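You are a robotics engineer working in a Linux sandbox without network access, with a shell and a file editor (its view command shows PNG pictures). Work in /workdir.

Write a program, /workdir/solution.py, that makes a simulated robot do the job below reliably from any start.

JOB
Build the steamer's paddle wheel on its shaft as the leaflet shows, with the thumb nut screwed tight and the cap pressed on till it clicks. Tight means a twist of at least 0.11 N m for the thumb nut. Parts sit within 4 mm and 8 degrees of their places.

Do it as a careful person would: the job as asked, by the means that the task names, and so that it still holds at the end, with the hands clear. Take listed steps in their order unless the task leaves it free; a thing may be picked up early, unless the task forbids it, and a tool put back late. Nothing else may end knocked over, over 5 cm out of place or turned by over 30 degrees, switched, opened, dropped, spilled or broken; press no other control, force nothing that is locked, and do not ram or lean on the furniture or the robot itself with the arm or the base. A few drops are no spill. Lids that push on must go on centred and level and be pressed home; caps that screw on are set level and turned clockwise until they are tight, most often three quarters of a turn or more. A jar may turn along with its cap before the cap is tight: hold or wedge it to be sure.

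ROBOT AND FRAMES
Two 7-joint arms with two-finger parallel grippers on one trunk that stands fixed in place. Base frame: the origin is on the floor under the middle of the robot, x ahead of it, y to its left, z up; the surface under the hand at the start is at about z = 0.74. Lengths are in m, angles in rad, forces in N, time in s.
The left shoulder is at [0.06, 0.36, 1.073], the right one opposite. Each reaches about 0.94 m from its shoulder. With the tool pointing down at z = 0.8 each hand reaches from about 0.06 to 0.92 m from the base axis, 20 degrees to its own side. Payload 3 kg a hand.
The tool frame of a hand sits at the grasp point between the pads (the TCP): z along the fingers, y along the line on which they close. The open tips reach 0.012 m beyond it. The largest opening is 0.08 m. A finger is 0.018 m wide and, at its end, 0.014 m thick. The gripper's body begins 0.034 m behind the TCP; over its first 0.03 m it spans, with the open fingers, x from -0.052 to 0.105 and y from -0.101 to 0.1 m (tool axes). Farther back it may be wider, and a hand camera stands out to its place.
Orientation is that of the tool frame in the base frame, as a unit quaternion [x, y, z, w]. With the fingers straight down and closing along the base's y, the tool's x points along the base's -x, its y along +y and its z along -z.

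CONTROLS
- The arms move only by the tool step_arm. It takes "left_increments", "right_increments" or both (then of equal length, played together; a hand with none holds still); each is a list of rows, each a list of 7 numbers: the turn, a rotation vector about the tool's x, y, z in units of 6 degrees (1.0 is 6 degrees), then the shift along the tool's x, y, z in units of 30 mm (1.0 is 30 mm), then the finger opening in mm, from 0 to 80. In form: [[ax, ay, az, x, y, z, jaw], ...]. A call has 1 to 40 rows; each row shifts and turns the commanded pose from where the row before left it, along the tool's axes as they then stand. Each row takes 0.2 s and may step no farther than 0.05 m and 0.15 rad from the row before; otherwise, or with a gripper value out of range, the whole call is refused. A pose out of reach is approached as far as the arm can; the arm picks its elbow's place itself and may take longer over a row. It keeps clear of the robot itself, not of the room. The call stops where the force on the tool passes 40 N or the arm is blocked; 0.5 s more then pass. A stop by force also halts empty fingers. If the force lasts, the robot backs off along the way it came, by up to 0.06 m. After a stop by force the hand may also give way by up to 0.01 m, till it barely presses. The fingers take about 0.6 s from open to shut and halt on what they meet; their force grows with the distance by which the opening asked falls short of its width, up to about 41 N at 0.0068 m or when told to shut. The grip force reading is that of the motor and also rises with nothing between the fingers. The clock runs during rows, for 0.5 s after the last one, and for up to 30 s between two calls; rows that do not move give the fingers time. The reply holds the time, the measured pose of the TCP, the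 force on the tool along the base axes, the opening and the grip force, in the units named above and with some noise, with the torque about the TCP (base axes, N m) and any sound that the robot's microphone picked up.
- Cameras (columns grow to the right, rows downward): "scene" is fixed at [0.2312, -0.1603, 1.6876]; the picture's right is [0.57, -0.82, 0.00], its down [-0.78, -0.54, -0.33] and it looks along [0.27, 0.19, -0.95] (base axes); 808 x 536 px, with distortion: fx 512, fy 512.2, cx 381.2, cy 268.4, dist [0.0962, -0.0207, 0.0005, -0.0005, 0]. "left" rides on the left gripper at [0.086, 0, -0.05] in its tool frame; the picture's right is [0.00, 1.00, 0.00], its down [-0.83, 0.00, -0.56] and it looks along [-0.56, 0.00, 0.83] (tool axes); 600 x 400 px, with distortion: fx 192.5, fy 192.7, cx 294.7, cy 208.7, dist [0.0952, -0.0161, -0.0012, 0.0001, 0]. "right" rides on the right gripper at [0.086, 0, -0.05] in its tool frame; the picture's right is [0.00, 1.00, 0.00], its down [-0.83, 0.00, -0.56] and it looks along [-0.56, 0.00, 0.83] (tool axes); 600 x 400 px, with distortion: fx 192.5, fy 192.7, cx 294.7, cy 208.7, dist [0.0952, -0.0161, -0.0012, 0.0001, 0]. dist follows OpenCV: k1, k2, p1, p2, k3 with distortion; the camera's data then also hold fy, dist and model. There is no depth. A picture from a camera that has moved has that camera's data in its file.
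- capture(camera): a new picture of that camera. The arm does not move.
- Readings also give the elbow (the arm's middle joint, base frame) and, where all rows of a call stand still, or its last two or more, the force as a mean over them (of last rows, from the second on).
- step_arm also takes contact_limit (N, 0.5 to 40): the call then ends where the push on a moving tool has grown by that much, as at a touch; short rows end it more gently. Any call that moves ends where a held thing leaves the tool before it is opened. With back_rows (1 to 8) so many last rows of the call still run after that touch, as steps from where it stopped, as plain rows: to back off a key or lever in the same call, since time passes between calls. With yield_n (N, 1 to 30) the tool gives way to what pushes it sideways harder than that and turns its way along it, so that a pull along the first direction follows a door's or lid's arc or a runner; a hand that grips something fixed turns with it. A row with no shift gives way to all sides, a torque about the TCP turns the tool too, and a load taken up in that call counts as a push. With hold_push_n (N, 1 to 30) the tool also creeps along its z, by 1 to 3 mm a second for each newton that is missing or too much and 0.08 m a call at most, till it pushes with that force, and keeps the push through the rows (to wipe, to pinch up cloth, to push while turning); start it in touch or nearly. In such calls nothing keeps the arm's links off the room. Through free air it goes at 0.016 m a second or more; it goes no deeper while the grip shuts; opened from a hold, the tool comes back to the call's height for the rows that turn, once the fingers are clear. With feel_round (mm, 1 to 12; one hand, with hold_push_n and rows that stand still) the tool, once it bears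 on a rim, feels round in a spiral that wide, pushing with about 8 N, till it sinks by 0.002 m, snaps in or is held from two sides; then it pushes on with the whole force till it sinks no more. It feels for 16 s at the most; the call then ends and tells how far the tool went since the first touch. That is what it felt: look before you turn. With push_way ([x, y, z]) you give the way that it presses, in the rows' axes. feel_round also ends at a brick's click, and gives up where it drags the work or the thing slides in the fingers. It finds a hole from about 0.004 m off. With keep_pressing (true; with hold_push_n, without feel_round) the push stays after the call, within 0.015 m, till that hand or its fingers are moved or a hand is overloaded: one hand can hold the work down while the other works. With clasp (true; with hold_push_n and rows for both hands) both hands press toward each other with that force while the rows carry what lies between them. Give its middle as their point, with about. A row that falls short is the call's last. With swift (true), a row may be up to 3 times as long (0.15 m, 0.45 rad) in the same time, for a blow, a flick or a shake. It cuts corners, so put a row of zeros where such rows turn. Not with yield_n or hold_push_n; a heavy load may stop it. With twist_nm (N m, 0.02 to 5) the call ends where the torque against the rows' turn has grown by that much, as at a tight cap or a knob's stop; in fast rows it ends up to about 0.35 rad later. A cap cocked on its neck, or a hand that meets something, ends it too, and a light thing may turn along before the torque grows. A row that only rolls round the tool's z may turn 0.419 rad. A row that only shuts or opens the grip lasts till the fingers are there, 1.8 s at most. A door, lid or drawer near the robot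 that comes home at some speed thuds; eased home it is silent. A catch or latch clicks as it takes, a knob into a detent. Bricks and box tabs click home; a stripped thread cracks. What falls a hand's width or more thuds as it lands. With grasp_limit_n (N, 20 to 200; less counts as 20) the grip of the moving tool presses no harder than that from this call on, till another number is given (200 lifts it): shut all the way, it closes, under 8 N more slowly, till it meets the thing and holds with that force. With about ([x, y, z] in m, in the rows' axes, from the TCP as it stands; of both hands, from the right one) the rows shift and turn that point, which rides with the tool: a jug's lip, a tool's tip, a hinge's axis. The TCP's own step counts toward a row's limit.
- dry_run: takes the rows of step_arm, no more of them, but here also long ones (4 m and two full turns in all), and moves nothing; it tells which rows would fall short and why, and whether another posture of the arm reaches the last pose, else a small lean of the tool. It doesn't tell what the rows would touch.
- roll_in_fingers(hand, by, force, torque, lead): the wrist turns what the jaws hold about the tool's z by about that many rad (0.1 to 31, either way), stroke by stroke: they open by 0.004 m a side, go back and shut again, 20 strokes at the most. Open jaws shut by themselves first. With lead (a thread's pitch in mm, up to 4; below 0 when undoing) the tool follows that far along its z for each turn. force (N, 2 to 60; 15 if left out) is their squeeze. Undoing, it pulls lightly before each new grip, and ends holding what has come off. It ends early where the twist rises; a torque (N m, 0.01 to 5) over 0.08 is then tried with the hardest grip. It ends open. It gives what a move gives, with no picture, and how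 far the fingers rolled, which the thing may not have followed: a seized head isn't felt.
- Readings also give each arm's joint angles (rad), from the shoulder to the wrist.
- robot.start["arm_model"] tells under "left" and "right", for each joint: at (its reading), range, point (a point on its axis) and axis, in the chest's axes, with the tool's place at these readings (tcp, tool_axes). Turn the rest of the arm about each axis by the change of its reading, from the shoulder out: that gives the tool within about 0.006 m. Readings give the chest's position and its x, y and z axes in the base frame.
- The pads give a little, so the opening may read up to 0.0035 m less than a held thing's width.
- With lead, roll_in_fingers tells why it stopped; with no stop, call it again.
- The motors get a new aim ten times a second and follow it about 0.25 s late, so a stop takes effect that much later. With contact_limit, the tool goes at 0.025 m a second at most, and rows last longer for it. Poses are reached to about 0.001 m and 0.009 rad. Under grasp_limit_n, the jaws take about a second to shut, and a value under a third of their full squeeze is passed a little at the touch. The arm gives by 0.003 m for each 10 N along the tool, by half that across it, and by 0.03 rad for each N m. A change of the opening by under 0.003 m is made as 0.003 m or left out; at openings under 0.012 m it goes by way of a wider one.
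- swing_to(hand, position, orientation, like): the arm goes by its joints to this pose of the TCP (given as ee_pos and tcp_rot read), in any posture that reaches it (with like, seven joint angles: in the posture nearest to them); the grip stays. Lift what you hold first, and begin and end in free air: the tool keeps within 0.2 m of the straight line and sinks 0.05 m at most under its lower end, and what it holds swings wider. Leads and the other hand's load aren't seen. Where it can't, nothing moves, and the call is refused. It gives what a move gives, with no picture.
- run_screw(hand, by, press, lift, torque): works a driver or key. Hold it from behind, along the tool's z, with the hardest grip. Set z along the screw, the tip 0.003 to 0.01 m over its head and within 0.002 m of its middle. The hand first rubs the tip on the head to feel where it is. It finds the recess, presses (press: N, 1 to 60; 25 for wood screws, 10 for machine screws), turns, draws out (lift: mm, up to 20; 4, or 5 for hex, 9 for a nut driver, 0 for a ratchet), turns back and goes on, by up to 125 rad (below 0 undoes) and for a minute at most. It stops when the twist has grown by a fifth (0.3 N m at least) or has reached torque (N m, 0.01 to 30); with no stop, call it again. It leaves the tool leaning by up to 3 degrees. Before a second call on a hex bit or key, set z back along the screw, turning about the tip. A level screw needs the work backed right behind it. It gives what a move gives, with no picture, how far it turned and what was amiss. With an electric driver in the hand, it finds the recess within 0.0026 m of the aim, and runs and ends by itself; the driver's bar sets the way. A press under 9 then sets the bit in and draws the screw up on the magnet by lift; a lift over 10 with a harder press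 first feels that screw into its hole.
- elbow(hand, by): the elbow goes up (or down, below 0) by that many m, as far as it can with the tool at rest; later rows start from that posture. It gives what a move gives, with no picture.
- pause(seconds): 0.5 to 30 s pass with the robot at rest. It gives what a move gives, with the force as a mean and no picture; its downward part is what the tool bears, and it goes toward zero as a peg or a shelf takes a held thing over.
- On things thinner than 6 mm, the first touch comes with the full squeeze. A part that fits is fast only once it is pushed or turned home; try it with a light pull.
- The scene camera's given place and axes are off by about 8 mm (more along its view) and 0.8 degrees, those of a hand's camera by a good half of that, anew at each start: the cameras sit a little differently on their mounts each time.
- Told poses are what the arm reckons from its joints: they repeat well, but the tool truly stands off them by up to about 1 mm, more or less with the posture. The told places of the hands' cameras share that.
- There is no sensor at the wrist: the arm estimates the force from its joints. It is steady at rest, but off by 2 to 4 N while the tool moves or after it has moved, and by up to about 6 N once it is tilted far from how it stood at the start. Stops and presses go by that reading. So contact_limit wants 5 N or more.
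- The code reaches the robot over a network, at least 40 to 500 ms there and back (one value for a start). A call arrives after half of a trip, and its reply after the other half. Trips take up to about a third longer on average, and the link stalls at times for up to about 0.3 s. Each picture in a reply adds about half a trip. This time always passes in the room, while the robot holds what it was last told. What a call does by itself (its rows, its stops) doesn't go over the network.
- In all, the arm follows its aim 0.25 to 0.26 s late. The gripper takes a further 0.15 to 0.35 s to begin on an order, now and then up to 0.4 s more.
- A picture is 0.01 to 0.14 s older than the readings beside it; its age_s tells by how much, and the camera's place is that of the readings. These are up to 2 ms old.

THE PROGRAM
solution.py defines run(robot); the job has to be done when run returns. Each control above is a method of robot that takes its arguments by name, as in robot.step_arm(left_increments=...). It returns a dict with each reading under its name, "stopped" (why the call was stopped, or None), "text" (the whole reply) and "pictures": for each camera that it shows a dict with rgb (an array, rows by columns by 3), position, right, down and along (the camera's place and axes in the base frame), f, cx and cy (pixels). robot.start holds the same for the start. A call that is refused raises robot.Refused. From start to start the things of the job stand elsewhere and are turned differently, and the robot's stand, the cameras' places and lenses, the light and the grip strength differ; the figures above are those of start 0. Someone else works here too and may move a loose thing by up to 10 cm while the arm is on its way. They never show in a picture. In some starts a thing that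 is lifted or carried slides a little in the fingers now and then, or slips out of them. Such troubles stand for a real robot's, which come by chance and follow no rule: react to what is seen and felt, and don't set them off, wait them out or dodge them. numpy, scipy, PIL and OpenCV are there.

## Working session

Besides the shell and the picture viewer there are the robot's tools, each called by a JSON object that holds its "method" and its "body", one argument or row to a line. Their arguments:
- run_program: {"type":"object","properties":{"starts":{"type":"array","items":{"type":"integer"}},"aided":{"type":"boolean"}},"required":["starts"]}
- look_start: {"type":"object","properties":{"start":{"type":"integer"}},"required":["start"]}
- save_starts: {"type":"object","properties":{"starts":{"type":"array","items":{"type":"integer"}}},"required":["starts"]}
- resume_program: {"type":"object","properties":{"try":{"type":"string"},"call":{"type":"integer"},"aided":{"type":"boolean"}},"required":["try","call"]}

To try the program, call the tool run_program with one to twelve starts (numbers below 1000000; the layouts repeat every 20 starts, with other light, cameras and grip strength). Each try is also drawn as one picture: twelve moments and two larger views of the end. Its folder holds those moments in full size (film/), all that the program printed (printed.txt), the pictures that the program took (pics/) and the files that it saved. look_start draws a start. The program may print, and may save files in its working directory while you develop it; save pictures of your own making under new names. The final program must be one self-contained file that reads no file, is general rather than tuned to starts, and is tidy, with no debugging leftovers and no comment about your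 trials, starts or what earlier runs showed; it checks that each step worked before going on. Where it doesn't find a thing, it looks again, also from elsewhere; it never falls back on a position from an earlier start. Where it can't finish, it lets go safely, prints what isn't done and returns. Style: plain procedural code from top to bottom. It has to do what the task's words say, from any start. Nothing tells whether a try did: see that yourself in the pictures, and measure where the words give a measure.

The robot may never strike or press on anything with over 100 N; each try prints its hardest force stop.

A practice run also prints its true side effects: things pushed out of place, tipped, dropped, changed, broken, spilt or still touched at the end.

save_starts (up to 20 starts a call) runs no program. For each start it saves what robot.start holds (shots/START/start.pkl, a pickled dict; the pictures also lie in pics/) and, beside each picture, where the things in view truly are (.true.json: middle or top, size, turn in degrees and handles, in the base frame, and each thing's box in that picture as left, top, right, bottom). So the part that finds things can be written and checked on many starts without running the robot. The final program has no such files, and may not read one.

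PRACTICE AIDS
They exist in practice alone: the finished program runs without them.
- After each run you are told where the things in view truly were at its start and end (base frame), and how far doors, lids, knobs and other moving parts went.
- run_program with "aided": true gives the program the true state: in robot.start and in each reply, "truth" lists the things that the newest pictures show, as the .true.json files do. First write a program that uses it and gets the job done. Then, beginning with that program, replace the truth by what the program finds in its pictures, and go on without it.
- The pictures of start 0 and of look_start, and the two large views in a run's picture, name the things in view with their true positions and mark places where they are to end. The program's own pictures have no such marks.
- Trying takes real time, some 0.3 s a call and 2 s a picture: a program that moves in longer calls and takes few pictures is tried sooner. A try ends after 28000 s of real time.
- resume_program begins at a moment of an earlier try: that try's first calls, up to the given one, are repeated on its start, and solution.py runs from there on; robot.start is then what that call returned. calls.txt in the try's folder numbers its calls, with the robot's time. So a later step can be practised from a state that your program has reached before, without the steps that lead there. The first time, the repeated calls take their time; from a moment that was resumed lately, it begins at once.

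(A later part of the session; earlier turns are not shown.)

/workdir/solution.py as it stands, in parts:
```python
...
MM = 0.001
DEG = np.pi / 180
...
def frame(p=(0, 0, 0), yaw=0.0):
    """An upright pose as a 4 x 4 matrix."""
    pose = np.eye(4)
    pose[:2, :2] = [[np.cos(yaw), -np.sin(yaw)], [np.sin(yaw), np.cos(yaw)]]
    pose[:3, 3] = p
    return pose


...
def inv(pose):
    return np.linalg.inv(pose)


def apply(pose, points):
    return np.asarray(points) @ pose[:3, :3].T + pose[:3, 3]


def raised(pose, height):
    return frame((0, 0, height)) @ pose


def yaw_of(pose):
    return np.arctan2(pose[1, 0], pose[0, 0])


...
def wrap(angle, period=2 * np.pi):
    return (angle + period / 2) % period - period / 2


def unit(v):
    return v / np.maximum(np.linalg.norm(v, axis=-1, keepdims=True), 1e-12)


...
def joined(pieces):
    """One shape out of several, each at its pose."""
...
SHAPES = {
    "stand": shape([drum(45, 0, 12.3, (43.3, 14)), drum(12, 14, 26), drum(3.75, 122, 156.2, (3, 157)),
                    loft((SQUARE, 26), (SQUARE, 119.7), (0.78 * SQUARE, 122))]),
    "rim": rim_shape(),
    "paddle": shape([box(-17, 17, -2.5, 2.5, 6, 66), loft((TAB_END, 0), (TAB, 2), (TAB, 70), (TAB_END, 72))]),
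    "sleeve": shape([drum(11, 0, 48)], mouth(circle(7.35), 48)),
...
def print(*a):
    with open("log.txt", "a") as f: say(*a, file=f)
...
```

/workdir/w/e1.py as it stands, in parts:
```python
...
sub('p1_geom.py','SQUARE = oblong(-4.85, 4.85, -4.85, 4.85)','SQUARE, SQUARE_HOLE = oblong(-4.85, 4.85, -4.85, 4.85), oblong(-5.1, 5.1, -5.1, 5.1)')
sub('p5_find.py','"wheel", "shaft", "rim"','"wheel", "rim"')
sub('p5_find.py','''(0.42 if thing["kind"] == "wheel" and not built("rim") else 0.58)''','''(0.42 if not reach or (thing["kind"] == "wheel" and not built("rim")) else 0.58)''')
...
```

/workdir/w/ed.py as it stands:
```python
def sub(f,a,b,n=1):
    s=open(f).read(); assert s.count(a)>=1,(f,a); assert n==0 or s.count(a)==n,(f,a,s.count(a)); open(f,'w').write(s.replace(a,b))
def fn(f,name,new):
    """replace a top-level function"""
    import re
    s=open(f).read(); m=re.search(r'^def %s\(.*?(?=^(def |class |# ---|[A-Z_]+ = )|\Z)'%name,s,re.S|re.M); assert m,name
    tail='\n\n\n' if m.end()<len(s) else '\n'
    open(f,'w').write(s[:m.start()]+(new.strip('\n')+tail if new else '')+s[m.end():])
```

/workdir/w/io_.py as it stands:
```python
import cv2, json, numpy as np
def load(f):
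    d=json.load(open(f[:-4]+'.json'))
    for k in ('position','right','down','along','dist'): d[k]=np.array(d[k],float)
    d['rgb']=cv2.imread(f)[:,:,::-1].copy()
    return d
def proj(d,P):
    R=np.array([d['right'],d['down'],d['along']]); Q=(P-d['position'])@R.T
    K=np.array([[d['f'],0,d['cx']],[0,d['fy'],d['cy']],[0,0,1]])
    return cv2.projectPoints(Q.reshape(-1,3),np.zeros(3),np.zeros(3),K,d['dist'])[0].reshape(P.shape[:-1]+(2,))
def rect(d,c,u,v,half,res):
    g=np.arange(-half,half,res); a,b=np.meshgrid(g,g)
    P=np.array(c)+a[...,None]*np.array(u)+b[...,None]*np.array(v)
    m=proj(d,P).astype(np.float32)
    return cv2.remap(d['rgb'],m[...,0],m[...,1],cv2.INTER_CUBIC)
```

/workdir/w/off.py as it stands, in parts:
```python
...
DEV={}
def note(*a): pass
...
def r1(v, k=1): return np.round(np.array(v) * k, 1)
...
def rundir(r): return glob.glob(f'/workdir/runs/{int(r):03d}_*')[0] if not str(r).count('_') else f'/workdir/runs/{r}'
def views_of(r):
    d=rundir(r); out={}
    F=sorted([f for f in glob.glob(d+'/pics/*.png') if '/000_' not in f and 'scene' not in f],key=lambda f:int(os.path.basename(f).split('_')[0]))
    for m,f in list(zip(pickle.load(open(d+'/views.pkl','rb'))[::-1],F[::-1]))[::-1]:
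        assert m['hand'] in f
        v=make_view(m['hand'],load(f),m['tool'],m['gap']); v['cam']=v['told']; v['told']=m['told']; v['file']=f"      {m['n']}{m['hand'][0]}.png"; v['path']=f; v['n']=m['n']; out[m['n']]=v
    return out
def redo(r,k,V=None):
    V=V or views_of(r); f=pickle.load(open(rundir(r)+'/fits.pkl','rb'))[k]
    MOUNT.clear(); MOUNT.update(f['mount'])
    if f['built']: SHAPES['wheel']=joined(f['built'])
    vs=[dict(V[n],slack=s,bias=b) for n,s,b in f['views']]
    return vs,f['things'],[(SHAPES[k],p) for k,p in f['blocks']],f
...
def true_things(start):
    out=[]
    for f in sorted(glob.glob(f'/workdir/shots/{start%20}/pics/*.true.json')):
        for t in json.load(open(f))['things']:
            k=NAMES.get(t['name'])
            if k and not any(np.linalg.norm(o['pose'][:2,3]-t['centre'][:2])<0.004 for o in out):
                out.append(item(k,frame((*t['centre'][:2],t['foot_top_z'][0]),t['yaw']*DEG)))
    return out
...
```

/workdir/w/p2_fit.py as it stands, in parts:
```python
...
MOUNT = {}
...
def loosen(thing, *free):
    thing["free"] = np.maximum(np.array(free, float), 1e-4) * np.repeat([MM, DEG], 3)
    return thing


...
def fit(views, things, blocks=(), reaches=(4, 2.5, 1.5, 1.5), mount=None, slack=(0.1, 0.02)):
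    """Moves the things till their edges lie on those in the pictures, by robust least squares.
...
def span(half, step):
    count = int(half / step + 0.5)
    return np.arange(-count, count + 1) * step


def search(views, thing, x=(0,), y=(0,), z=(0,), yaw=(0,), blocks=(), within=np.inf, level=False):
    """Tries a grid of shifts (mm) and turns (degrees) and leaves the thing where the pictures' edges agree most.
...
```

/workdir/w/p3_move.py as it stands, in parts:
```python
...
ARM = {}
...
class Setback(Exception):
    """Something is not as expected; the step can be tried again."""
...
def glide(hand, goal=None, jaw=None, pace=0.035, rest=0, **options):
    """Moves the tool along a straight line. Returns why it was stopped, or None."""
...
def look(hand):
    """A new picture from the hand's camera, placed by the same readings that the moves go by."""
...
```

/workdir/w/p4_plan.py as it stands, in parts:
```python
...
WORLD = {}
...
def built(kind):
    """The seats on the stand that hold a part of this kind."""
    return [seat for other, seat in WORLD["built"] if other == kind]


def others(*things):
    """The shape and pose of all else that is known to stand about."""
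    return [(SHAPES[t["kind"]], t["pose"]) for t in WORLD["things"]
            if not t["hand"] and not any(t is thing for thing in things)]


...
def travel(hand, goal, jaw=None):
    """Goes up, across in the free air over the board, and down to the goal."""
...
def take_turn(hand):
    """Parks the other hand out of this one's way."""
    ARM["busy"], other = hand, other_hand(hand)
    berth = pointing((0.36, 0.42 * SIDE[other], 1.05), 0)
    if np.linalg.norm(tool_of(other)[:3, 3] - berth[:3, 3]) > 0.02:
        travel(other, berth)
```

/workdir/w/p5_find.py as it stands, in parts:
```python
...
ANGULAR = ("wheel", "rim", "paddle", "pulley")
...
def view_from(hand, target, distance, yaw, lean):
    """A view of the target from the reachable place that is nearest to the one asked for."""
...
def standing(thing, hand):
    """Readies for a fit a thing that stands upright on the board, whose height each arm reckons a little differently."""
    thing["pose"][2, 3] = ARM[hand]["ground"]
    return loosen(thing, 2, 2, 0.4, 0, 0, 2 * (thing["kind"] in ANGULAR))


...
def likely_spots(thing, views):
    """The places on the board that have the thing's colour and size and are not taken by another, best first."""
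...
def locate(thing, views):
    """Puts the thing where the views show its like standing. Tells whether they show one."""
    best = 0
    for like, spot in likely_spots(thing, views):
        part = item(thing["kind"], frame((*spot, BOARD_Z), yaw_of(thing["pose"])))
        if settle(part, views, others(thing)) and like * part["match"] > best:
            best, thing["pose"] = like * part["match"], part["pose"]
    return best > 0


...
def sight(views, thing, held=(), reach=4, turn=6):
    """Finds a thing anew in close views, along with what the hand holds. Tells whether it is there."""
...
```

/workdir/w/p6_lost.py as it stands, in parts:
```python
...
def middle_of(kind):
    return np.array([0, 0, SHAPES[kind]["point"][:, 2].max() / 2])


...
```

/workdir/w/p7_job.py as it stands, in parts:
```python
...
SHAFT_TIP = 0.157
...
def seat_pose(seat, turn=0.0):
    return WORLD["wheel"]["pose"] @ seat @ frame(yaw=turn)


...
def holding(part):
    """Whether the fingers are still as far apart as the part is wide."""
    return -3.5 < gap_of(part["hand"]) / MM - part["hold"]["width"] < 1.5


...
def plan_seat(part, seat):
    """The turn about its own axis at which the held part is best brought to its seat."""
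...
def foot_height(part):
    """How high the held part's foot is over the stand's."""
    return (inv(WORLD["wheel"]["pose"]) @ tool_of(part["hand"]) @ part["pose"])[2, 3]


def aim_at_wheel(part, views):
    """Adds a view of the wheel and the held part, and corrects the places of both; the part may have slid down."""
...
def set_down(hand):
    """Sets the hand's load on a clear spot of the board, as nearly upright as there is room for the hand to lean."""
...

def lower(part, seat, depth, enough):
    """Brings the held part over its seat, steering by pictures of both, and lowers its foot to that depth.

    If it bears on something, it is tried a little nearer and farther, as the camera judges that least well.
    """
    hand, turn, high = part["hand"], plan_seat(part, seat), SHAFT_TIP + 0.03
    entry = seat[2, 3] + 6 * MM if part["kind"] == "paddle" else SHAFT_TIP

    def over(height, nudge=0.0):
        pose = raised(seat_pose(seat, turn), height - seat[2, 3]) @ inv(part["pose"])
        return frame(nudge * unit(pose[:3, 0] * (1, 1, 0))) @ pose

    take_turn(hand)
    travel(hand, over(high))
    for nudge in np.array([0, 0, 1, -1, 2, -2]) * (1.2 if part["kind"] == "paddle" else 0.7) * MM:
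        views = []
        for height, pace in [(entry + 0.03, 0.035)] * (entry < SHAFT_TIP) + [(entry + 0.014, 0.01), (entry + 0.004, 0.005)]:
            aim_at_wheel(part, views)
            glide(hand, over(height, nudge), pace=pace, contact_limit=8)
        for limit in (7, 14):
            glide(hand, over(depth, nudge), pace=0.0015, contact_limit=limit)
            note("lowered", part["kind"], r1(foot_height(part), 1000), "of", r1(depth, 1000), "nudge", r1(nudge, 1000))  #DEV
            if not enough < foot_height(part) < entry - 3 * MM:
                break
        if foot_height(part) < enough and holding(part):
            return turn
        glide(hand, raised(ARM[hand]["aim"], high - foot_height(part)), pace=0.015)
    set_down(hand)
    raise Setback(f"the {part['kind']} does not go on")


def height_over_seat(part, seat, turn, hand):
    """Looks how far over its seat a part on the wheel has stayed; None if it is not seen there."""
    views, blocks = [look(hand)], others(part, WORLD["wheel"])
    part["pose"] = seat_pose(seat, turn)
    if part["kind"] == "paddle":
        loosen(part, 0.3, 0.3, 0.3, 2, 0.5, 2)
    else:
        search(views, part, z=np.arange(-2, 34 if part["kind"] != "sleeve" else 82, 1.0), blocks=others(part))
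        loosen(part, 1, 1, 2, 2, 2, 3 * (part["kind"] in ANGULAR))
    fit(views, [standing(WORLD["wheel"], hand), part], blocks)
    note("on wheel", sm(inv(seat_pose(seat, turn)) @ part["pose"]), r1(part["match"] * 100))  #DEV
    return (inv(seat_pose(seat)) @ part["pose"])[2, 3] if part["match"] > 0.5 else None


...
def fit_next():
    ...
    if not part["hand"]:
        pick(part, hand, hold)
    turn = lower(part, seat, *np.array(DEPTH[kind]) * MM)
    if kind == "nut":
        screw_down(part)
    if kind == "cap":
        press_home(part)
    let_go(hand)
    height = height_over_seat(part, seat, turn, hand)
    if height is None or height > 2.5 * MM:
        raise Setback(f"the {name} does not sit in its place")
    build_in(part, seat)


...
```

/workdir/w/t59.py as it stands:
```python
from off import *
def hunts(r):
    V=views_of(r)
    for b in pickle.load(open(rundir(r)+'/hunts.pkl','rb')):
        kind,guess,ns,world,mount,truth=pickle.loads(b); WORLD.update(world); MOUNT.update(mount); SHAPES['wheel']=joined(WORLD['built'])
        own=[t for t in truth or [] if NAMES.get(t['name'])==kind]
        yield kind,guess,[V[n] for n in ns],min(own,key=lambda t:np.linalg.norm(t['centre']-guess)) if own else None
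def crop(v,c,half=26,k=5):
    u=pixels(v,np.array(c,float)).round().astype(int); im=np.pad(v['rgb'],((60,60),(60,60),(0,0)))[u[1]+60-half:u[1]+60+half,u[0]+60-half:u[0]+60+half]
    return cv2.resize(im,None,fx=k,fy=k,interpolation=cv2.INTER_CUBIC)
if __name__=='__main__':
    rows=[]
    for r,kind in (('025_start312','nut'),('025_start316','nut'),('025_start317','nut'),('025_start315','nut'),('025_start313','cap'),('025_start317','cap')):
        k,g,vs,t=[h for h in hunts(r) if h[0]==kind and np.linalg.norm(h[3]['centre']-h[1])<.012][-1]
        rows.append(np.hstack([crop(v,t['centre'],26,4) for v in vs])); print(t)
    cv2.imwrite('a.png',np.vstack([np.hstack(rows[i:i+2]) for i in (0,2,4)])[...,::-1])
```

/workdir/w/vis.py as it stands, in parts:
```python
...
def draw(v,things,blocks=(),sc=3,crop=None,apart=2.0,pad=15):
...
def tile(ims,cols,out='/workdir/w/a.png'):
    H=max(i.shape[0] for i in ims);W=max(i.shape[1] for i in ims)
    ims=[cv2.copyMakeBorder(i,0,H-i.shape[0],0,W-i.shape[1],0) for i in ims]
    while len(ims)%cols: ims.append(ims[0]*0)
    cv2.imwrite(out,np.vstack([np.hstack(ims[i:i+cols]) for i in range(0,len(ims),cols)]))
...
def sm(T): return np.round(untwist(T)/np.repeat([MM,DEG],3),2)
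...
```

```bash
cd /workdir/w; python3 - <<'EOF'
from ed import *
sub('p7_job.py','''    entry = seat[2, 3] + 6 * MM if part["kind"] == "paddle" else SHAFT_TIP
''','''    entry = seat[2, 3] + 6 * MM if part["kind"] == "paddle" else SHAFT_TIP
    stages = [(entry + over, pace) for over, pace in ((0.03, 0.035), (0.014, 0.01), (0.004, 0.005)) if entry + over < high]
'''.replace('entry + over, pace) for over, pace','entry + more, pace) for more, pace').replace('entry + over <','entry + more <'))
sub('p7_job.py','''in [(entry + 0.03, 0.035)] * (entry < SHAFT_TIP) + [(entry + 0.014, 0.01), (entry + 0.004, 0.005)]:''','in stages:')
EOF
grep -n "stages" p7_job.py; cut -c1-220 ../runs/027_start400/log.txt | head -40; echo; cut -c1-220 ../runs/027_start401/log.txt | head -70
```

```text
330:    stages = [(entry + more, pace) for more, pace in ((0.03, 0.035), (0.014, 0.01), (0.004, 0.005)) if entry + more < high]
340:        for height, pace in stages:
#2 t2 step_arm l {'contact_limit': 12} p[ 597.   279.5 1061.5] F[ 1.6 -2.7  1.3] Tz-0.11 gap79.9 gf0 
#5 t5 step_arm r {'contact_limit': 12} p[ 596.9 -220.3 1061.4] F[-0.6  1.2  0.1] Tz0.11 gap79.9 gf0 
#8 t10 step_arm l {'contact_limit': 12} p[ 360.2  420.4 1049.9] F[ 0.9 -1.2 -0.4] Tz0.15 gap79.9 gf0 
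#10 t12 step_arm r {'contact_limit': 12} p[ 540.8 -154.6  953.3] F[-0.4  0.5  0.3] Tz0.24 gap79.9 gf0 
#13 t15 step_arm r {'contact_limit': 12} p[486.4 -88.5 945. ] F[-1.4  1.5  1. ] Tz0.16 gap79.9 gf0 
#16 t19 step_arm r {'contact_limit': 12} p[ 502.1 -162.7  951.6] F[-2.2  1.3  2.7] Tz0.16 gap79.9 gf0 
#19 t24 step_arm r {'contact_limit': 12} p[ 360.1 -419.9 1049.9] F[-0.9  1.3  0.8] Tz0.15 gap79.9 gf0 
#21 t27 step_arm l {'contact_limit': 12} p[559.3 185.8 953.6] F[0.8 0.3 1. ] Tz-0.06 gap79.9 gf0 
#24 t31 step_arm l {'contact_limit': 12} p[491.9 124.2 944.7] F[ 0.9 -1.   0.5] Tz0.09 gap79.9 gf0 
#27 t35 step_arm l {'contact_limit': 12} p[521.2 201.8 952.2] F[-1.5 -1.   0.4] Tz0.14 gap79.9 gf0 
  grasp rim right 0.4 False 25 [464.3 250.5 769.   -0.    0.  109.8]
#30 t69 step_arm l {'contact_limit': 12} p[ 360.3  419.7 1049.8] F[ 1.2 -1.4 -0.1] Tz0.04 gap79.9 gf0 
#32 t78 step_arm r {'contact_limit': 12} p[463.6 250.8 819.4] F[-1.3  0.9  1.3] Tz0.18 gap36.7 gf0 
  TRUTH #33 rim at [451. 166. 758.] off [-13.3 -84.5   0. ] tilt 0
Setback: the rim is not where it was.
== saved sb33 at call 33 t78
#36 t84 step_arm r {'contact_limit': 12} p[ 553.4 -150.9  952.8] F[-1.8  1.1  0.5] Tz0.30 gap79.6 gf0 
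#39 t88 step_arm r {'contact_limit': 12} p[549.  -82.4 944. ] F[-0.6 -0.7  2.2] Tz0.17 gap79.6 gf0 
#42 t92 step_arm r {'contact_limit': 12} p[ 517.9 -139.8  952. ] F[-0.7  0.7  2.1] Tz0.08 gap79.6 gf0 
#45 t98 step_arm r {'contact_limit': 12} p[ 360.7 -420.1 1049.9] F[-0.5 -0.2  1. ] Tz0.17 gap79.6 gf0 
#47 t102 step_arm l {'contact_limit': 12} p[569.6 189.2 953.9] F[-0.2 -0.9  0.2] Tz0.04 gap79.9 gf0 
#50 t106 step_arm l {'contact_limit': 12} p[553.6 122.1 944.4] F[ 0.5 -0.5  0.3] Tz0.12 gap79.9 gf0 
#53 t111 step_arm l {'contact_limit': 12} p[532.6 181.4 952.1] F[-0.7 -1.5  0.9] Tz0.08 gap79.9 gf0 
  lost ['rim']
#56 t124 step_arm l {'contact_limit': 12} p[443.2 151.5 839. ] F[-1.1 -1.   0.5] Tz0.07 gap79.9 gf0 
#60 t134 step_arm l {'contact_limit': 12} p[467.3 166.4 838.5] F[ 2.3 -1.8  2.5] Tz0.09 gap79.9 gf0 
#64 t143 step_arm l {'contact_limit': 12} p[446.7 184.6 838.6] F[ 0.4 -1.1  1.1] Tz0.07 gap79.9 gf0 
  hunted rim [449.3 167.2 759. ] [450.9 165.1 758.7] 0.1 [71.9 84.6] truth off [ 0.1  0.9 -0.7] tilt 0
  grasp rim left 0.3 False 25 [450.8 165.1 769.   -0.    0.  -71.5]
#68 t168 step_arm l {'contact_limit': 12} p[450.6 165.7 819.6] F[ 0.6 -1.4  2.2] Tz-0.15 gap36.9 gf0 
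#70 t171 step_arm l {'contact_limit': 8} p[451.2 165.7 788.3] F[-0.7 -0.7  1.2] Tz0.27 gap36.9 gf0 
#71 t172 step_arm l {'contact_limit': 8} p[450.9 165.6 770. ] F[-1.4 -0.8  2.3] Tz0.23 gap36.9 gf0 
#77 t180 step_arm l {'contact_limit': 12} p[503.2   5.8 955.7] F[0.2 0.1 0.1] Tz0.14 gap24.8 gf32 
#79 t182 step_arm l {'contact_limit': 8} p[502.3   6.1 940.9] F[ 0.4 -0.6  0.7] Tz0.15 gap24.8 gf33 
#81 t184 step_arm l {'contact_limit': 8} p[502.8   6.2 931. ] F[ 0.4 -0.6  1.1] Tz0.02 gap24.8 gf33 
#82 t192 step_arm l {'contact_limit': 7} p[502.7   5.8 874.2] F[ 1.2 -1.   1. ] Tz0.19 gap24.8 gf33 
  lowered rim 104.1 of 105.0 nudge 0.0
  on wheel [ 0.   0.4 -0.5 -0.6 -0.2 -1.1] 83.4
== saved 1 at call 85 t195
  grasp sleeve left 0.1 False 22 [513.4 103.8 798.   -0.    0.  -90. ]

#2 t2 step_arm r {'contact_limit': 12} p[ 595.9 -219.8 1061.1] F[ 0.   0.4 -0.7] Tz0.18 gap80.0 gf0 
#5 t5 step_arm l {'contact_limit': 12} p[ 596.8  279.5 1061.7] F[ 2.1 -0.2 -0.1] Tz0.12 gap80.0 gf0 
#8 t8 step_arm l {'contact_limit': 12} p[ 360.2  419.7 1050.8] F[ 2.1 -1.2 -0.3] Tz0.03 gap80.0 gf0 
#10 t11 step_arm r {'contact_limit': 12} p[627.3 -41.7 954.1] F[ 0.3 -0.7  0.1] Tz-0.11 gap80.0 gf0 
#13 t14 step_arm r {'contact_limit': 12} p[565.1  22.3 944.9] F[-0.9  0.  -1. ] Tz0.14 gap80.0 gf0 
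#16 t17 step_arm r {'contact_limit': 12} p[589.  -54.5 952.2] F[-0.3  1.2  0.4] Tz0.03 gap80.0 gf0 
#19 t21 step_arm r {'contact_limit': 12} p[ 360.1 -419.7 1050.9] F[ 0.5 -0.8 -0.4] Tz0.09 gap80.0 gf0 
#21 t24 step_arm l {'contact_limit': 12} p[622.1 298.6 953.7] F[ 2.7 -0.3  0.9] Tz0.02 gap80.0 gf0 
#24 t27 step_arm l {'contact_limit': 12} p[563.1 234.7 944.5] F[ 2.  -0.4  1. ] Tz-0.04 gap80.0 gf0 
#27 t31 step_arm l {'contact_limit': 12} p[584.2 310.5 952. ] F[ 2.4  0.  -0.5] Tz0.01 gap80.0 gf0 
  grasp rim left 0.0 False 25 [640.3 368.3 769.    0.   -0.  -33.1]
#30 t70 step_arm l {'contact_limit': 12} p[640.  368.2 819.2] F[2.  0.3 1.7] Tz0.08 gap37.4 gf0 
#32 t72 step_arm l {'contact_limit': 8} p[640.1 368.4 788.2] F[ 2.1 -0.1  0. ] Tz-0.01 gap37.4 gf0 
#33 t73 step_arm l {'contact_limit': 8} p[641.1 368.  770.1] F[ 1.9 -0.3  0.7] Tz-0.10 gap37.4 gf0 
#39 t80 step_arm l {'contact_limit': 12} p[633.6 161.3 955.4] F[ 1.2 -0.7 -0.7] Tz-0.04 gap24.9 gf36 
#41 t82 step_arm l {'contact_limit': 8} p[633.9 161.3 941. ] F[ 1.4 -1.7  1.8] Tz0.02 gap24.9 gf37 
#43 t83 step_arm l {'contact_limit': 8} p[634.1 161.3 931.1] F[ 1.  -0.4 -0.7] Tz-0.05 gap24.9 gf36 
#44 t90 step_arm l {'contact_limit': 7} p[633.5 160.7 888.2] F[ 0.9 -0.8 -0.2] Tz0.04 gap24.9 gf36 stopped in row 32 (left hand): the force on the tool changed by as much as 
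  lowered rim 118.0 of 105.0 nudge 0.0
#45 t92 step_arm l {'contact_limit': 14} p[633.6 160.8 887.9] F[ 1.  -1.  -0.3] Tz0.13 gap24.9 gf36 stopped in row 7 (left hand): the force on the tool changed by as much as w
  lowered rim 117.7 of 105.0 nudge 0.0
#48 t95 step_arm l {'contact_limit': 8} p[633.7 162.  941.8] F[ 1.8 -0.5  0.7] Tz0.03 gap24.9 gf36 
#50 t97 step_arm l {'contact_limit': 8} p[632.9 161.8 931.3] F[ 1.3 -0.2 -0.6] Tz0.09 gap24.9 gf36 
#51 t103 step_arm l {'contact_limit': 7} p[633.1 161.6 888.9] F[ 0.4 -0.5  0.8] Tz0.02 gap24.9 gf36 stopped in row 31 (left hand): the force on the tool changed by as much as 
  lowered rim 118.5 of 105.0 nudge 0.0
#52 t106 step_arm l {'contact_limit': 14} p[632.7 161.1 879.7] F[-1.6 -1.6  8.2] Tz0.05 gap24.9 gf36 
  lowered rim 109.3 of 105.0 nudge 0.0
  on wheel [ 0.5 -0.2 -1.5 -0.2 -0.4 -0.1] 48.7
Setback: the rim does not sit in its place.
== saved sb55 at call 55 t109
#58 t114 step_arm l {'contact_limit': 12} p[ 359.8  420.1 1050.1] F[ 2.2 -1.8 -0.2] Tz-0.06 gap37.7 gf0 
#60 t118 step_arm r {'contact_limit': 12} p[630.1 -39.5 954.5] F[-0.6  1.3 -1.8] Tz0.18 gap80.0 gf0 
#63 t121 step_arm r {'contact_limit': 12} p[618.   28.3 943.9] F[ 0.7  0.5 -0.4] Tz0.05 gap80.0 gf0 
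#66 t124 step_arm r {'contact_limit': 12} p[593.3 -31.2 952.4] F[ 0.8 -0.3 -0.8] Tz0.09 gap80.0 gf0 
#69 t130 step_arm r {'contact_limit': 12} p[ 360.2 -420.1 1049.9] F[0.9 0.  0.7] Tz0.12 gap80.0 gf0 
#71 t134 step_arm l {'contact_limit': 12} p[625.2 301.  954.8] F[ 2.9 -0.3  0.4] Tz0.19 gap79.8 gf0 
#74 t137 step_arm l {'contact_limit': 12} p[616.5 232.7 944.7] F[ 1.5  0.  -0.2] Tz-0.04 gap79.8 gf0 
#77 t141 step_arm l {'contact_limit': 12} p[588.9 290.2 951.5] F[ 0.6 -0.8 -1. ] Tz-0.12 gap79.8 gf0 
#80 t150 step_arm l {'contact_limit': 12} p[ 360.2  419.9 1050.7] F[ 2.2 -1.4 -0.9] Tz-0.12 gap79.8 gf0 
#82 t154 step_arm r {'contact_limit': 12} p[630.1 -39.7 954.6] F[0.  0.1 1.1] Tz0.07 gap80.0 gf0 
#85 t157 step_arm r {'contact_limit': 12} p[541.3  41.4 944.8] F[ 0.6 -0.6 -0.7] Tz0.11 gap80.0 gf0 
#88 t160 step_arm r {'contact_limit': 12} p[582.1 -62.  952.3] F[ 0.3  1.7 -1. ] Tz0.05 gap80.0 gf0 
#91 t164 step_arm r {'contact_limit': 12} p[ 359.8 -420.4 1049.7] F[-0.5  0.4 -0.5] Tz0.14 gap80.0 gf0 
#93 t168 step_arm l {'contact_limit': 12} p[625.  300.6 954. ] F[ 0.5 -1.1  0. ] Tz0.05 gap79.8 gf0 
#96 t170 step_arm l {'contact_limit': 12} p[540.2 218.8 944.6] F[ 1.6 -0.8  1.2] Tz0.02 gap79.8 gf0 
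#99 t174 step_arm l {'contact_limit': 12} p[577.2 322.  951.8] F[ 0.4 -1.   0.4] Tz-0.04 gap79.8 gf0 
#102 t181 step_arm l {'contact_limit': 12} p[ 360.1  420.  1050.3] F[ 2.6 -0.1  0.5] Tz-0.03 gap79.8 gf0 
#104 t185 step_arm r {'contact_limit': 12} p[629.4 -39.8 953.5] F[-0.2  0.7  0.2] Tz0.25 gap80.0 gf0 
#107 t188 step_arm r {'contact_limit': 12} p[588.3  20.1 944.5] F[ 0.7 -0.7 -0.3] Tz0.03 gap80.0 gf0 
#110 t192 step_arm r {'contact_limit': 12} p[594.5 -44.5 952.1] F[ 0.5  1.1 -0.5] Tz-0.02 gap80.0 gf0 
#113 t196 step_arm r {'contact_limit': 12} p[ 361.  -419.9 1050.2] F[ 0.3 -0.4 -0.3] Tz0.03 gap80.0 gf0 
#115 t200 step_arm l {'contact_limit': 12} p[625.1 300.4 954. ] F[ 1.9 -1.3  1.1] Tz0.01 gap79.8 gf0 
#118 t203 step_arm l {'contact_limit': 12} p[586.6 240.4 944.8] F[ 0.6 -0.5  1.4] Tz-0.03 gap79.8 gf0 
#121 t206 step_arm l {'contact_limit': 12} p[590.1 303.9 952.3] F[0.7 0.1 0.1] Tz-0.07 gap79.8 gf0 
#124 t215 step_arm l {'contact_limit': 12} p[ 360.2  419.8 1050.6] F[2.9 0.  0. ] Tz-0.07 gap79.8 gf0 
#126 t218 step_arm r {'contact_limit': 12} p[629.5 -39.  954.3] F[-1.8 -2.6  0.6] Tz-0.09 gap80.0 gf0 
#129 t221 step_arm r {'contact_limit': 12} p[528.5  68.9 944.7] F[-0.2  0.  -0.1] Tz0.07 gap80.0 gf0 
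#132 t225 step_arm r {'contact_limit': 12} p[570.4 -65.5 951.9] F[ 1.   1.1 -1.2] Tz0.23 gap80.0 gf0 
#135 t228 step_arm r {'contact_limit': 12} p[ 359.6 -420.9 1050. ] F[ 0.3 -0.8 -1. ] Tz0.18 gap80.0 gf0 
#137 t232 step_arm l {'contact_limit': 12} p[625.3 300.5 953.5] F[ 1.5 -0.5  0.6] Tz-0.06 gap79.8 gf0 
#140 t234 step_arm l {'contact_limit': 12} p[527.7 191.1 944.8] F[ 0.4 -1.2 -0.6] Tz0.00 gap79.8 gf0 
#143 t238 step_arm l {'contact_limit': 12} p[565.4 325.2 951.4] F[ 1.9 -1.2 -0.4] Tz0.02 gap79.8 gf0 
Stopped: the wheel is nowhere to be seen.
Not fitted: rim, sleeve, paddle, paddle, paddle, paddle, paddle, paddle, paddle, paddle, top rim, pulley, collar, nut, cap.
== saved end at call 146 t243
```

```bash
cd /workdir/w; cat off.py; cat vis.py; ls ../runs/027_start401 ../runs/027_start401/pics | head -60; cat t62.py
```

```text
"""offline access to a run"""
import sys,os,glob,pickle,time,json; sys.path.insert(0,'/workdir/w')
for _f in sorted(glob.glob('/workdir/w/p[0-9]_*.py')): exec(open(_f).read())
from io_ import load
DEV={}
def note(*a): pass
def keep_hunt(*a): pass
def near_truth(*a): pass
def r1(v, k=1): return np.round(np.array(v) * k, 1)
_s=open('/workdir/w/vis.py').read(); exec(_s[_s.index('def draw('):])
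def rundir(r): return glob.glob(f'/workdir/runs/{int(r):03d}_*')[0] if not str(r).count('_') else f'/workdir/runs/{r}'
def views_of(r):
    d=rundir(r); out={}
    F=sorted([f for f in glob.glob(d+'/pics/*.png') if '/000_' not in f and 'scene' not in f],key=lambda f:int(os.path.basename(f).split('_')[0]))
    for m,f in list(zip(pickle.load(open(d+'/views.pkl','rb'))[::-1],F[::-1]))[::-1]:
        assert m['hand'] in f
        v=make_view(m['hand'],load(f),m['tool'],m['gap']); v['cam']=v['told']; v['told']=m['told']; v['file']=f"      {m['n']}{m['hand'][0]}.png"; v['path']=f; v['n']=m['n']; out[m['n']]=v
    return out
def redo(r,k,V=None):
    V=V or views_of(r); f=pickle.load(open(rundir(r)+'/fits.pkl','rb'))[k]
    MOUNT.clear(); MOUNT.update(f['mount'])
    if f['built']: SHAPES['wheel']=joined(f['built'])
    vs=[dict(V[n],slack=s,bias=b) for n,s,b in f['views']]
    return vs,f['things'],[(SHAPES[k],p) for k,p in f['blocks']],f
def mounts(): return [sm(EYE@MOUNT[h]@inv(EYE)) for h in HANDS if h in MOUNT]
NAMES = {'wheel shaft stand': 'stand', 'wheel rim': 'rim', 'spacer sleeve': 'sleeve', 'paddle board': 'paddle',
         'belt pulley': 'pulley', 'thrust collar': 'collar', 'thumb nut': 'nut', 'shaft cap': 'cap'}
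def true_things(start):
    out=[]
    for f in sorted(glob.glob(f'/workdir/shots/{start%20}/pics/*.true.json')):
        for t in json.load(open(f))['things']:
            k=NAMES.get(t['name'])
            if k and not any(np.linalg.norm(o['pose'][:2,3]-t['centre'][:2])<0.004 for o in out):
                out.append(item(k,frame((*t['centre'][:2],t['foot_top_z'][0]),t['yaw']*DEG)))
    return out
def probe_views(d):
    out=[]
    for f in sorted(glob.glob(f'/workdir/runs/{d}/pics/*.png')):
        if '/000_' in f: continue
        hand=f.split('_')[-1][:-4]; v=make_view(hand,load(f)); v['tool']=v['told']@inv(EYE); v['file']=f; out.append(v)
    return out
import sys,os; sys.path.insert(0,'/workdir/w')
exec(open('/workdir/w/p1_geom.py').read()); exec(open('/workdir/w/p2_fit.py').read())
from io_ import load
D=dict(r_in=30.3,r_out=67,sw=6.3,s0=39.7,s1=56.3,slw=2.8,ph=6,bh=5,ob=57.7,obw=2,ib=29.5,ibw=1.7,tw=2.8,hub=12.5,hole=5.2,bz=0,
       base=45,bt=10,sh=10,sht=22,sq=5,sqt=117,th=4,top=157,
       pw=17,pt=2.5,tl=8,tabh=6,ch=1,chz=1.5)
def rim(D):
    s=[drum(D['hub'],0,18)]
    for k in range(8):
        a=k*np.pi/4; b=a+np.pi/8; t=np.tan(np.pi/8)
        s+=[box(D['r_in'],D['s0'],-D['sw'],D['sw'],0,D['ph'],a),box(D['s1'],D['r_out'],-D['sw'],D['sw'],0,D['ph'],a),
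            box(D['r_in'],D['r_out'],D['slw'],D['sw'],0,D['ph'],a),box(D['r_in'],D['r_out'],-D['sw'],-D['slw'],0,D['ph'],a),
            box(11,D['r_in']+1,-D['tw'],D['tw'],D['bz'],D['bh'],a),
            box(D['ob']-D['obw'],D['ob']+D['obw'],-D['ob']*t+2,D['ob']*t-2,D['bz'],D['bh'],b),
            box(D['ib']-D['ibw'],D['ib']+D['ibw'],-D['ib']*t+4,D['ib']*t-4,D['bz'],D['bh'],b)]
    h=D['hole']
    return shape(s,mouth(oblong(-h,h,-h,h),18),1.5)
def stand(D):
    q=D['sq']
    return shape([drum(D['base'],0,D['bt']),drum(D['sh'],D['bt'],D['sht']),box(-q,q,-q,q,D['sht'],D['sqt']),drum(D['th'],D['sqt'],D['top'])])
def paddle(D):
    w,t,l,h,c,cz=D['pw'],D['pt'],D['tl'],D['tabh'],D['ch'],D['chz']
    return shape([box(-w,w,-t,t,h,72-h),box(-l,l,-t,t,cz,72-cz),prism(oblong(-l,l,-t,t),72-cz,72,oblong(-l+c,l-c,-t+c,t-c)),
                  prism(oblong(-l+c,l-c,-t+c,t-c),0,cz,oblong(-l,l,-t,t))])
SHAPES['finger']=shape([box(-9,9,0,14,-8,12),prism(oblong(-11,11,0,27),-36,0,oblong(-9,9,0,16))],step=3)
SHAPES['palm']=shape([box(-32,32,-102,102,-110,-34)],step=20)
CAM=frame((0.086,0,-0.05)); CAM[:3,:3]=Rotation.from_matrix(np.array([[0,1,0],[-0.8272,0,-0.562],[-0.562,0,0.8272]]).T).as_matrix()
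def lv(f,gap=0.08):
    hand=f.split('_')[-1][:-4]
    v=make_view(hand,load(f),None,gap); v['tool']=v['told']@inv(CAM); v['file']=f
    return v
def draw(v,things,blocks=(),sc=3,crop=None,apart=2.0,pad=15):
    e=visible_edges(v,things,blocks,apart=apart)
    im=v['rgb'][:,:,::-1]; g=min(2.5,220/np.percentile(im,99)); im=np.clip(im*max(g,1),0,255).astype(np.uint8)
    if crop is None:
        if len(e['uv']): crop=np.r_[np.maximum(e['uv'].min(0)-pad,0),e['uv'].max(0)+pad].astype(int)
        else: crop=(0,0,600,400)
    x0,y0,x1,y1=crop
    if sc>50: sc=sc/max(x1-x0,y1-y0)
    im=cv2.resize(im[y0:y1,x0:x1],None,fx=sc,fy=sc,interpolation=cv2.INTER_CUBIC)
    for u in e['uv']:
        cv2.circle(im,tuple(np.round(((u-[x0,y0]+0.5)*sc-0.5)*16).astype(int)),12,(0,255,0),-1,cv2.LINE_AA,4)
    cv2.putText(im,v.get('file','')[-14:-4],(3,14),0,0.5,(255,255,0),1)
    return im
def tile(ims,cols,out='/workdir/w/a.png'):
    H=max(i.shape[0] for i in ims);W=max(i.shape[1] for i in ims)
    ims=[cv2.copyMakeBorder(i,0,H-i.shape[0],0,W-i.shape[1],0) for i in ims]
    while len(ims)%cols: ims.append(ims[0]*0)
    cv2.imwrite(out,np.vstack([np.hstack(ims[i:i+cols]) for i in range(0,len(ims),cols)]))
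def show(t): 
    u=untwist(t['pose']); return f"{t['kind']} {np.round(u[:3]*1000,2)} yaw {yaw_of(t['pose'])/DEG:.2f} tilt {tilt_of(t['pose'])/DEG:.2f} match {t['match']:.2f} n {t['seen']:.0f} doubt {np.round(t['doubt']/np.repeat([MM,DEG],3),2)}"
def sm(T): return np.round(untwist(T)/np.repeat([MM,DEG],3),2)
np.set_printoptions(suppress=True,linewidth=200)
def fitdims(V,T,kind,maker,keys,D,blocks=(),reach=2.0,its=3,refit=None,apart=2.0):
    for it in range(its):
        m0=SHAPES[kind]=maker(D); tree0=cKDTree(np.c_[m0['point'],m0['n1']*1e-2,m0['n2']*1e-2])
        if refit: refit()
        disp=[]
        for k in keys:
            m1=maker(dict(D,**{k:D[k]+0.02}))
            j=cKDTree(np.c_[m1['point'],m1['n1']*1e-2,m1['n2']*1e-2]).query(tree0.data)[1]
            d=(m1['point'][j]-m0['point']); d-=m0['along']*(d*m0['along']).sum(1,keepdims=True)
            d[np.linalg.norm(d,axis=1)>1e-4]=0
            disp.append(d/0.02)
        tp=cKDTree(m0['point']); A=[];b=[];W=[]
        for vi,v in enumerate(V):
            TT=T[vi] if isinstance(T[0],list) else T
            e=visible_edges(v,TT,blocks,apart=apart)
            if not len(e['uv']): continue
            tg,c,side=find_edges(v,e,reach)
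            for n,t in enumerate(TT):
                s=e['owner']==n
                if t['kind']!=kind or not s.any(): continue
                j=tp.query(e['point'][s])[1]; M=inv(camera_of(v))@placed(t,v)
                miss=((tg-e['uv'])*e['normal']).sum(1)[s]-v['bias']*side[s]
                A.append(np.stack([((project(v,apply(M,e['point'][s]+d[j]*0.01))-e['uv'][s])*e['normal'][s]).sum(1)/0.01 for d in disp],1))
                b.append(miss); W.append(e['length'][s]*np.clip((c[s]-2)/8,0,1))
        A=np.vstack(A);b=np.concatenate(b);W=np.concatenate(W); x=np.zeros(len(keys))
        for _ in range(8):
            w=W/(1+((b-A@x)/0.5)**2); H=A.T@(A*w[:,None])+np.eye(len(keys))*4
            x=np.linalg.solve(H,A.T@(w*b))
        for k,d in zip(keys,x): D[k]=round(float(D[k]+d),2)
        print({k:D[k] for k in keys},'mad',np.median(np.abs(b[W>0.5])).round(3))
    SHAPES[kind]=maker(D)
../runs/027_start401:
calls.txt
film
film.png
fits.pkl
log.txt
pics
printed.txt
solution.py
state_end.pkl
state_sb55.pkl
views.pkl

../runs/027_start401/pics:
000_left.json
000_left.png
000_right.json
000_right.png
000_scene.json
000_scene.png
003_right.json
003_right.png
006_left.json
006_left.png
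012_right.json
012_right.png
016_right.json
016_right.png
019_right.json
019_right.png
025_left.json
025_left.png
029_left.json
029_left.png
032_left.json
032_left.png
037_left.json
037_left.png
040_left.json
040_left.png
048_left.json
048_left.png
050_left.json
050_left.png
056_left.json
056_left.png
059_left.json
059_left.png
067_left.json
067_left.png
074_right.json
074_right.png
077_right.json
077_right.png
081_right.json
081_right.png
087_left.json
087_left.png
090_left.json
090_left.png
from t59 import *
import off
kinds=sys.argv[1].split(',')
for a in sys.argv[3:]: k,v=a.split('='); setattr(off,k,eval(v))
for r in sorted(glob.glob(f'../runs/{sys.argv[2]}_*')):
    r=os.path.basename(r); seen=[]; out=[]
    for kind,g,vs,t in hunts(r):
        if kind not in kinds or any(np.linalg.norm(g-s)<.015 for s in seen): continue
        seen.append(g); p=hunt(kind,vs,g+lattice(*[span(.024,.004)]*3)); e=np.linalg.norm(t['centre']-p['middle'])*1000
        true=np.linalg.norm(t['centre']-g)<.04
        out.append(f"[{kind[:3]} s{p['score']:.2f} m{p['match']:.2f} "+(f"e{e:.1f} t{tilt_of(p['pose'])/DEG:.0f}/{t['tilt']} y{np.arctan2(p['pose'][1,2],p['pose'][0,2])/DEG:.0f}]" if true else "FALSE]"))
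        if true: out.append('{'+' '.join(f"{q['score']*100:.0f}/{q['match']*100:.0f}" for c in (-1,0,1) for q in sorted([q for q in DEV['parts'] if round(q['pose'][2,2])==c],key=lambda q:-q['score']*q['match'])[:1])+'}')
    print(r[-3:],*out,flush=True)
```

```bash
cd /workdir/w; cat > t65.py <<'EOF'
from off import *
r='027_start401'; V=views_of(r); F=pickle.load(open(rundir(r)+'/fits.pkl','rb'))
ims=[]
for k,f in enumerate(F):
    if f['views'][-1][0] in (38,40,42,49,55) :
        vs,th,bl,f=redo(r,k,V)
        print(k,[v['n'] for v in vs],[(t['kind'],round(yaw_of(t['pose'])/DEG,1),r1(t['pose'][:3,3],1000),round(t['match'],2)) for t in th])
        if f['views'][-1][0] in(49,55): ims.append(draw(vs[-1],th,bl,700))
tile(ims,2)
EOF
python3 t65.py
```

```text
43 [40] [('wheel', np.float64(6.8), array([633.8, 161.5, 750.3]), np.float64(0.89)), ('rim', np.float64(157.5), array([ 0.2,  0. , 19.8]), np.float64(0.95))]
44 [40, 42] [('wheel', np.float64(5.1), array([633.9, 161.5, 750.3]), np.float64(0.92)), ('rim', np.float64(157.5), array([ 0.2,  0. , 19.8]), np.float64(0.95))]
46 [47, 49] [('wheel', np.float64(4.2), array([632.8, 162.2, 750.5]), np.float64(0.91)), ('rim', np.float64(157.6), array([ 0.2,  0. , 19.8]), np.float64(0.95))]
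47 [55] [('wheel', np.float64(5.6), array([633. , 162.3, 750.8]), np.float64(0.78)), ('rim', np.float64(-84.4), array([632.9, 161.8, 775.3]), np.float64(0.49))]
```

View /workdir/w/a.png

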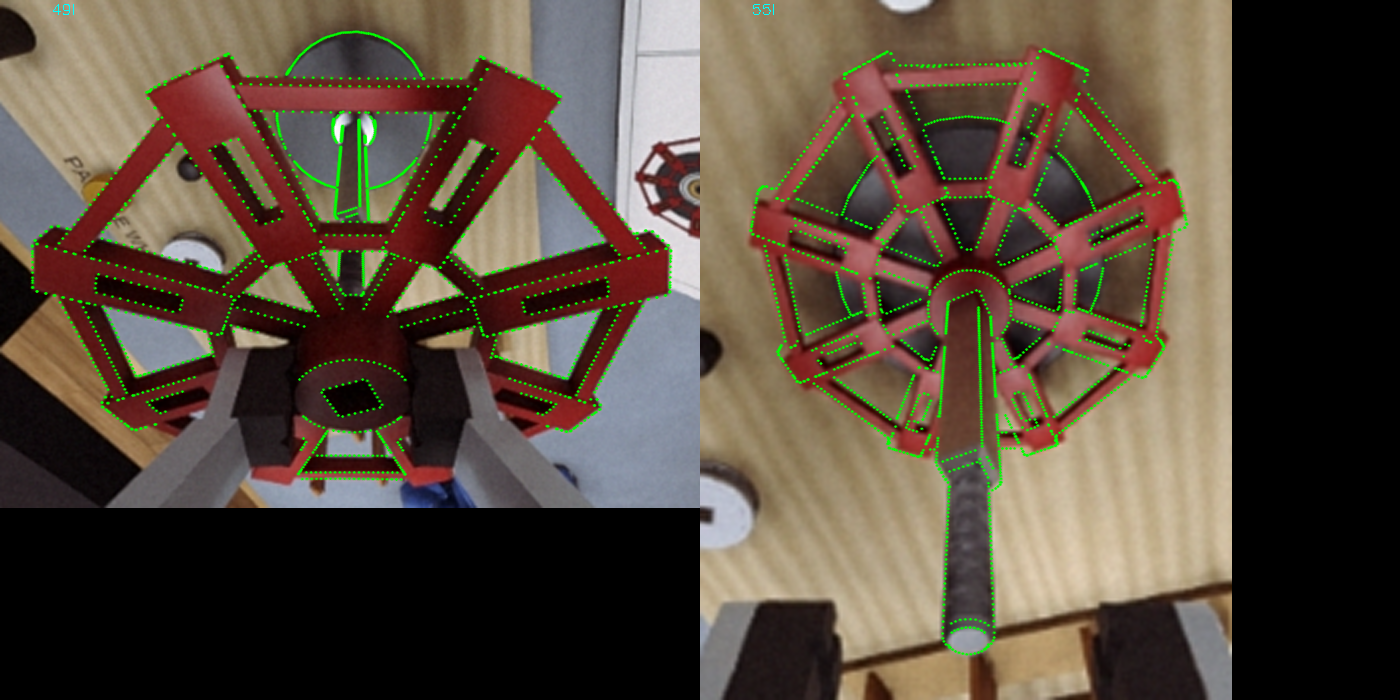

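```bash
cd /workdir/w; cat > t66.py <<'EOF'
from off import *
for d in sorted(glob.glob('../runs/027_*')):
    r=os.path.basename(d); F=pickle.load(open(d+'/fits.pkl','rb')); st=int(r[-3:])
    t=[x for x in true_things(st) if x['kind']=='stand']
    if not t: continue
    y=yaw_of(t[0]['pose']); out=[]
    for f in F:
        if len(f['built'])<=1 and f['things'][0]['kind']=='wheel' and f['things'][0]['match']>.5 and np.linalg.norm((f['things'][0]['pose']-t[0]['pose'])[:2,3])<.06:
            out.append(f"{len(f['views'])}:{wrap(yaw_of(f['things'][0]['pose'])-y,np.pi/2)/DEG:.1f}")
    print(st,*out[1:9])
EOF
python3 t66.py
```

```text
400 8:1.6 6:1.3 6:1.1 1:-0.1 2:0.9 1:1.7
401 8:-2.1 1:-2.2 2:-3.9 1:-3.4 2:-4.8 1:-3.4
402 8:2.7 1:-1.8 2:-2.0 1:-3.1 2:-2.8 1:-2.1
403 8:6.4 1:10.2 2:9.5 1:4.0 2:4.9 1:1.5 2:2.3 1:2.0
404 8:-1.7 1:2.2 1:1.2 1:-0.5 2:-0.7 1:-1.4
405 8:1.8 1:0.8 2:0.1 1:0.3
406 8:-1.9 1:1.4 2:1.7 1:2.1
407 8:1.3 1:0.3 2:0.9 1:-0.1
408 8:-1.3 1:0.8 2:1.5 1:1.7
409 8:2.2 1:-0.8 2:-0.8 1:0.3
410 8:0.4 1:0.6 2:0.2 1:0.5
411 8:-4.0 1:2.7 2:2.7 1:2.0
```

```bash
cd /workdir/w; python3 - <<'EOF'
from ed import *
fn('p7_job.py','lower','''def lower(part, seat, depth, enough):
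    """Brings the held part over its seat, steering by pictures of both, and lowers its foot to that depth.

    If it bears on the shaft's shoulder, it is pushed harder, and one with a square hole is turned to and fro.
    If it bears on anything else, it is tried a little nearer and farther, as the camera judges that least well.
    """
    kind, hand, turn, high = part["kind"], part["hand"], plan_seat(part, seat), SHAFT_TIP + 0.03
    entry = seat[2, 3] + 6 * MM if kind == "paddle" else SHAFT_TIP
    stages = [(0.03, 0.035), (0.014, 0.01), (0.004, 0.005)][kind != "paddle":]
    pushes = [(7, 0), (14, 0)] + [(10, 5), (10, -5), (10, 10), (10, -10)] * (kind in ("rim", "pulley"))

    def over(height, nudge=0.0, more=0):
        pose = raised(seat_pose(seat, turn + more * DEG), height - seat[2, 3]) @ inv(part["pose"])
        return frame(nudge * unit(pose[:3, 0] * (1, 1, 0))) @ pose

    take_turn(hand)
    travel(hand, over(high))
    for nudge in np.array([0, 0, 1, -1, 2, -2]) * (1.2 if kind == "paddle" else 0.7) * MM:
        views = []
        for height, pace in stages:
            aim_at_wheel(part, views)
            glide(hand, over(entry + height, nudge), pace=pace, contact_limit=8)
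        for limit, more in pushes:
            if more:
                glide(hand, over(foot_height(part) + 2 * MM, nudge, more))
            glide(hand, over(depth, nudge, more), pace=0.0015, contact_limit=limit)
            note("lowered", kind, r1(foot_height(part), 1000), "of", r1(depth, 1000), "nudge", r1(nudge, 1000), more)  #DEV
            if not enough < foot_height(part) < entry - 3 * MM:
                break
        if foot_height(part) < enough and holding(part):
            return turn
        glide(hand, raised(ARM[hand]["aim"], high - foot_height(part)), pace=0.015)
    set_down(hand)
    raise Setback(f"the {kind} does not go on")
''')
fn('p7_job.py','height_over_seat','''def height_over_seat(part, seat, turn, views):
    """How far over its seat the views show a part that was let go on the wheel; infinite if they do not show it."""
    kind, wheel = part["kind"], WORLD["wheel"]
    part["pose"] = seat_pose(seat, turn)
    if kind == "paddle":
        loosen(part, 0.3, 0.3, 0.3, 2, 0.5, 2)
    else:
        search(views, part, z=np.arange(-2, 82 if kind == "sleeve" else 34, 1.0), yaw=span(12 * (kind == "rim"), 1.5),
               blocks=others(part))
        loosen(part, 1, 1, 2, 2, 2, 3 * (kind in ANGULAR))
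    fit(views, [standing(wheel, views[0]["hand"]), part], others(part, wheel))
    offset = inv(seat_pose(seat, turn)) @ part["pose"]
    note("on wheel", sm(offset), r1(part["match"] * 100))  #DEV
    if part["match"] < 0.5:
        return np.inf
    if not built("rim"):
        wheel["pose"] = wheel["pose"] @ frame(yaw=yaw_of(offset))
    return offset[2, 3]


def seated(part, seat, turn, hand):
    """Whether the part that was let go sits in its place; if it does not seem to, it is looked at from two sides."""
    if height_over_seat(part, seat, turn, [look(hand)]) < 2.5 * MM:
        return True
    middle = apply(seat_pose(seat), middle_of(part["kind"]))
    views = [view_from(hand, middle, 0.2, yaw * DEG, 0) for yaw in (-50, 50)]
    return sight(views, WORLD["wheel"], reach=2) and height_over_seat(part, seat, turn, views) < 2.5 * MM
''')
sub('p7_job.py','''    height = height_over_seat(part, seat, turn, hand)
    if height is None or height > 2.5 * MM:
''','''    if not seated(part, seat, turn, hand):
''')
sub('p5_find.py','''    best = 0
    for like, spot in likely_spots(thing, views):
''','''    best, last_seen = 0, [(0.05, thing["pose"][:2, 3])] if thing["pose"][2, 3] else []
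    for like, spot in likely_spots(thing, views) + last_seen:
''')
EOF
cat > t67.py <<'EOF'
from off import *
r='027_start401'; V=views_of(r)
def st(n):
    arm,mount,world,_,_,reading=pickle.load(open(rundir(r)+f'/state_{n}.pkl','rb')); ARM.update(arm,reading=reading); MOUNT.update(mount); WORLD.update(world); SHAPES['wheel']=joined(WORLD['built'])
st('sb55'); import off; off.note=lambda *a:print(*a)
part=[t for t in WORLD['things'] if t['kind']=='rim' and t['pose'][2,3]>.76][0]
vs=[V[n] for n in sorted(V) if 56<n<79]; print(len(vs))
print(locate(WORLD['wheel'],vs), WORLD['wheel']['pose'][:3,3], yaw_of(WORLD['wheel']['pose'])/DEG)
st('sb55'); part=[t for t in WORLD['things'] if t['kind']=='rim' and t['pose'][2,3]>.76][0]
print(height_over_seat(part,frame((0,0,.026)),-np.pi/2,[V[55]]), yaw_of(WORLD['wheel']['pose'])/DEG)
EOF
python3 t67.py
```

```text
6
True [0.63278532 0.16109432 0.75054193] 5.742733563083873
on wheel [ 0.37 -0.21 -0.96  0.16  0.71  3.45] 85.5
-0.0009615722173303975 8.595986284614499
```

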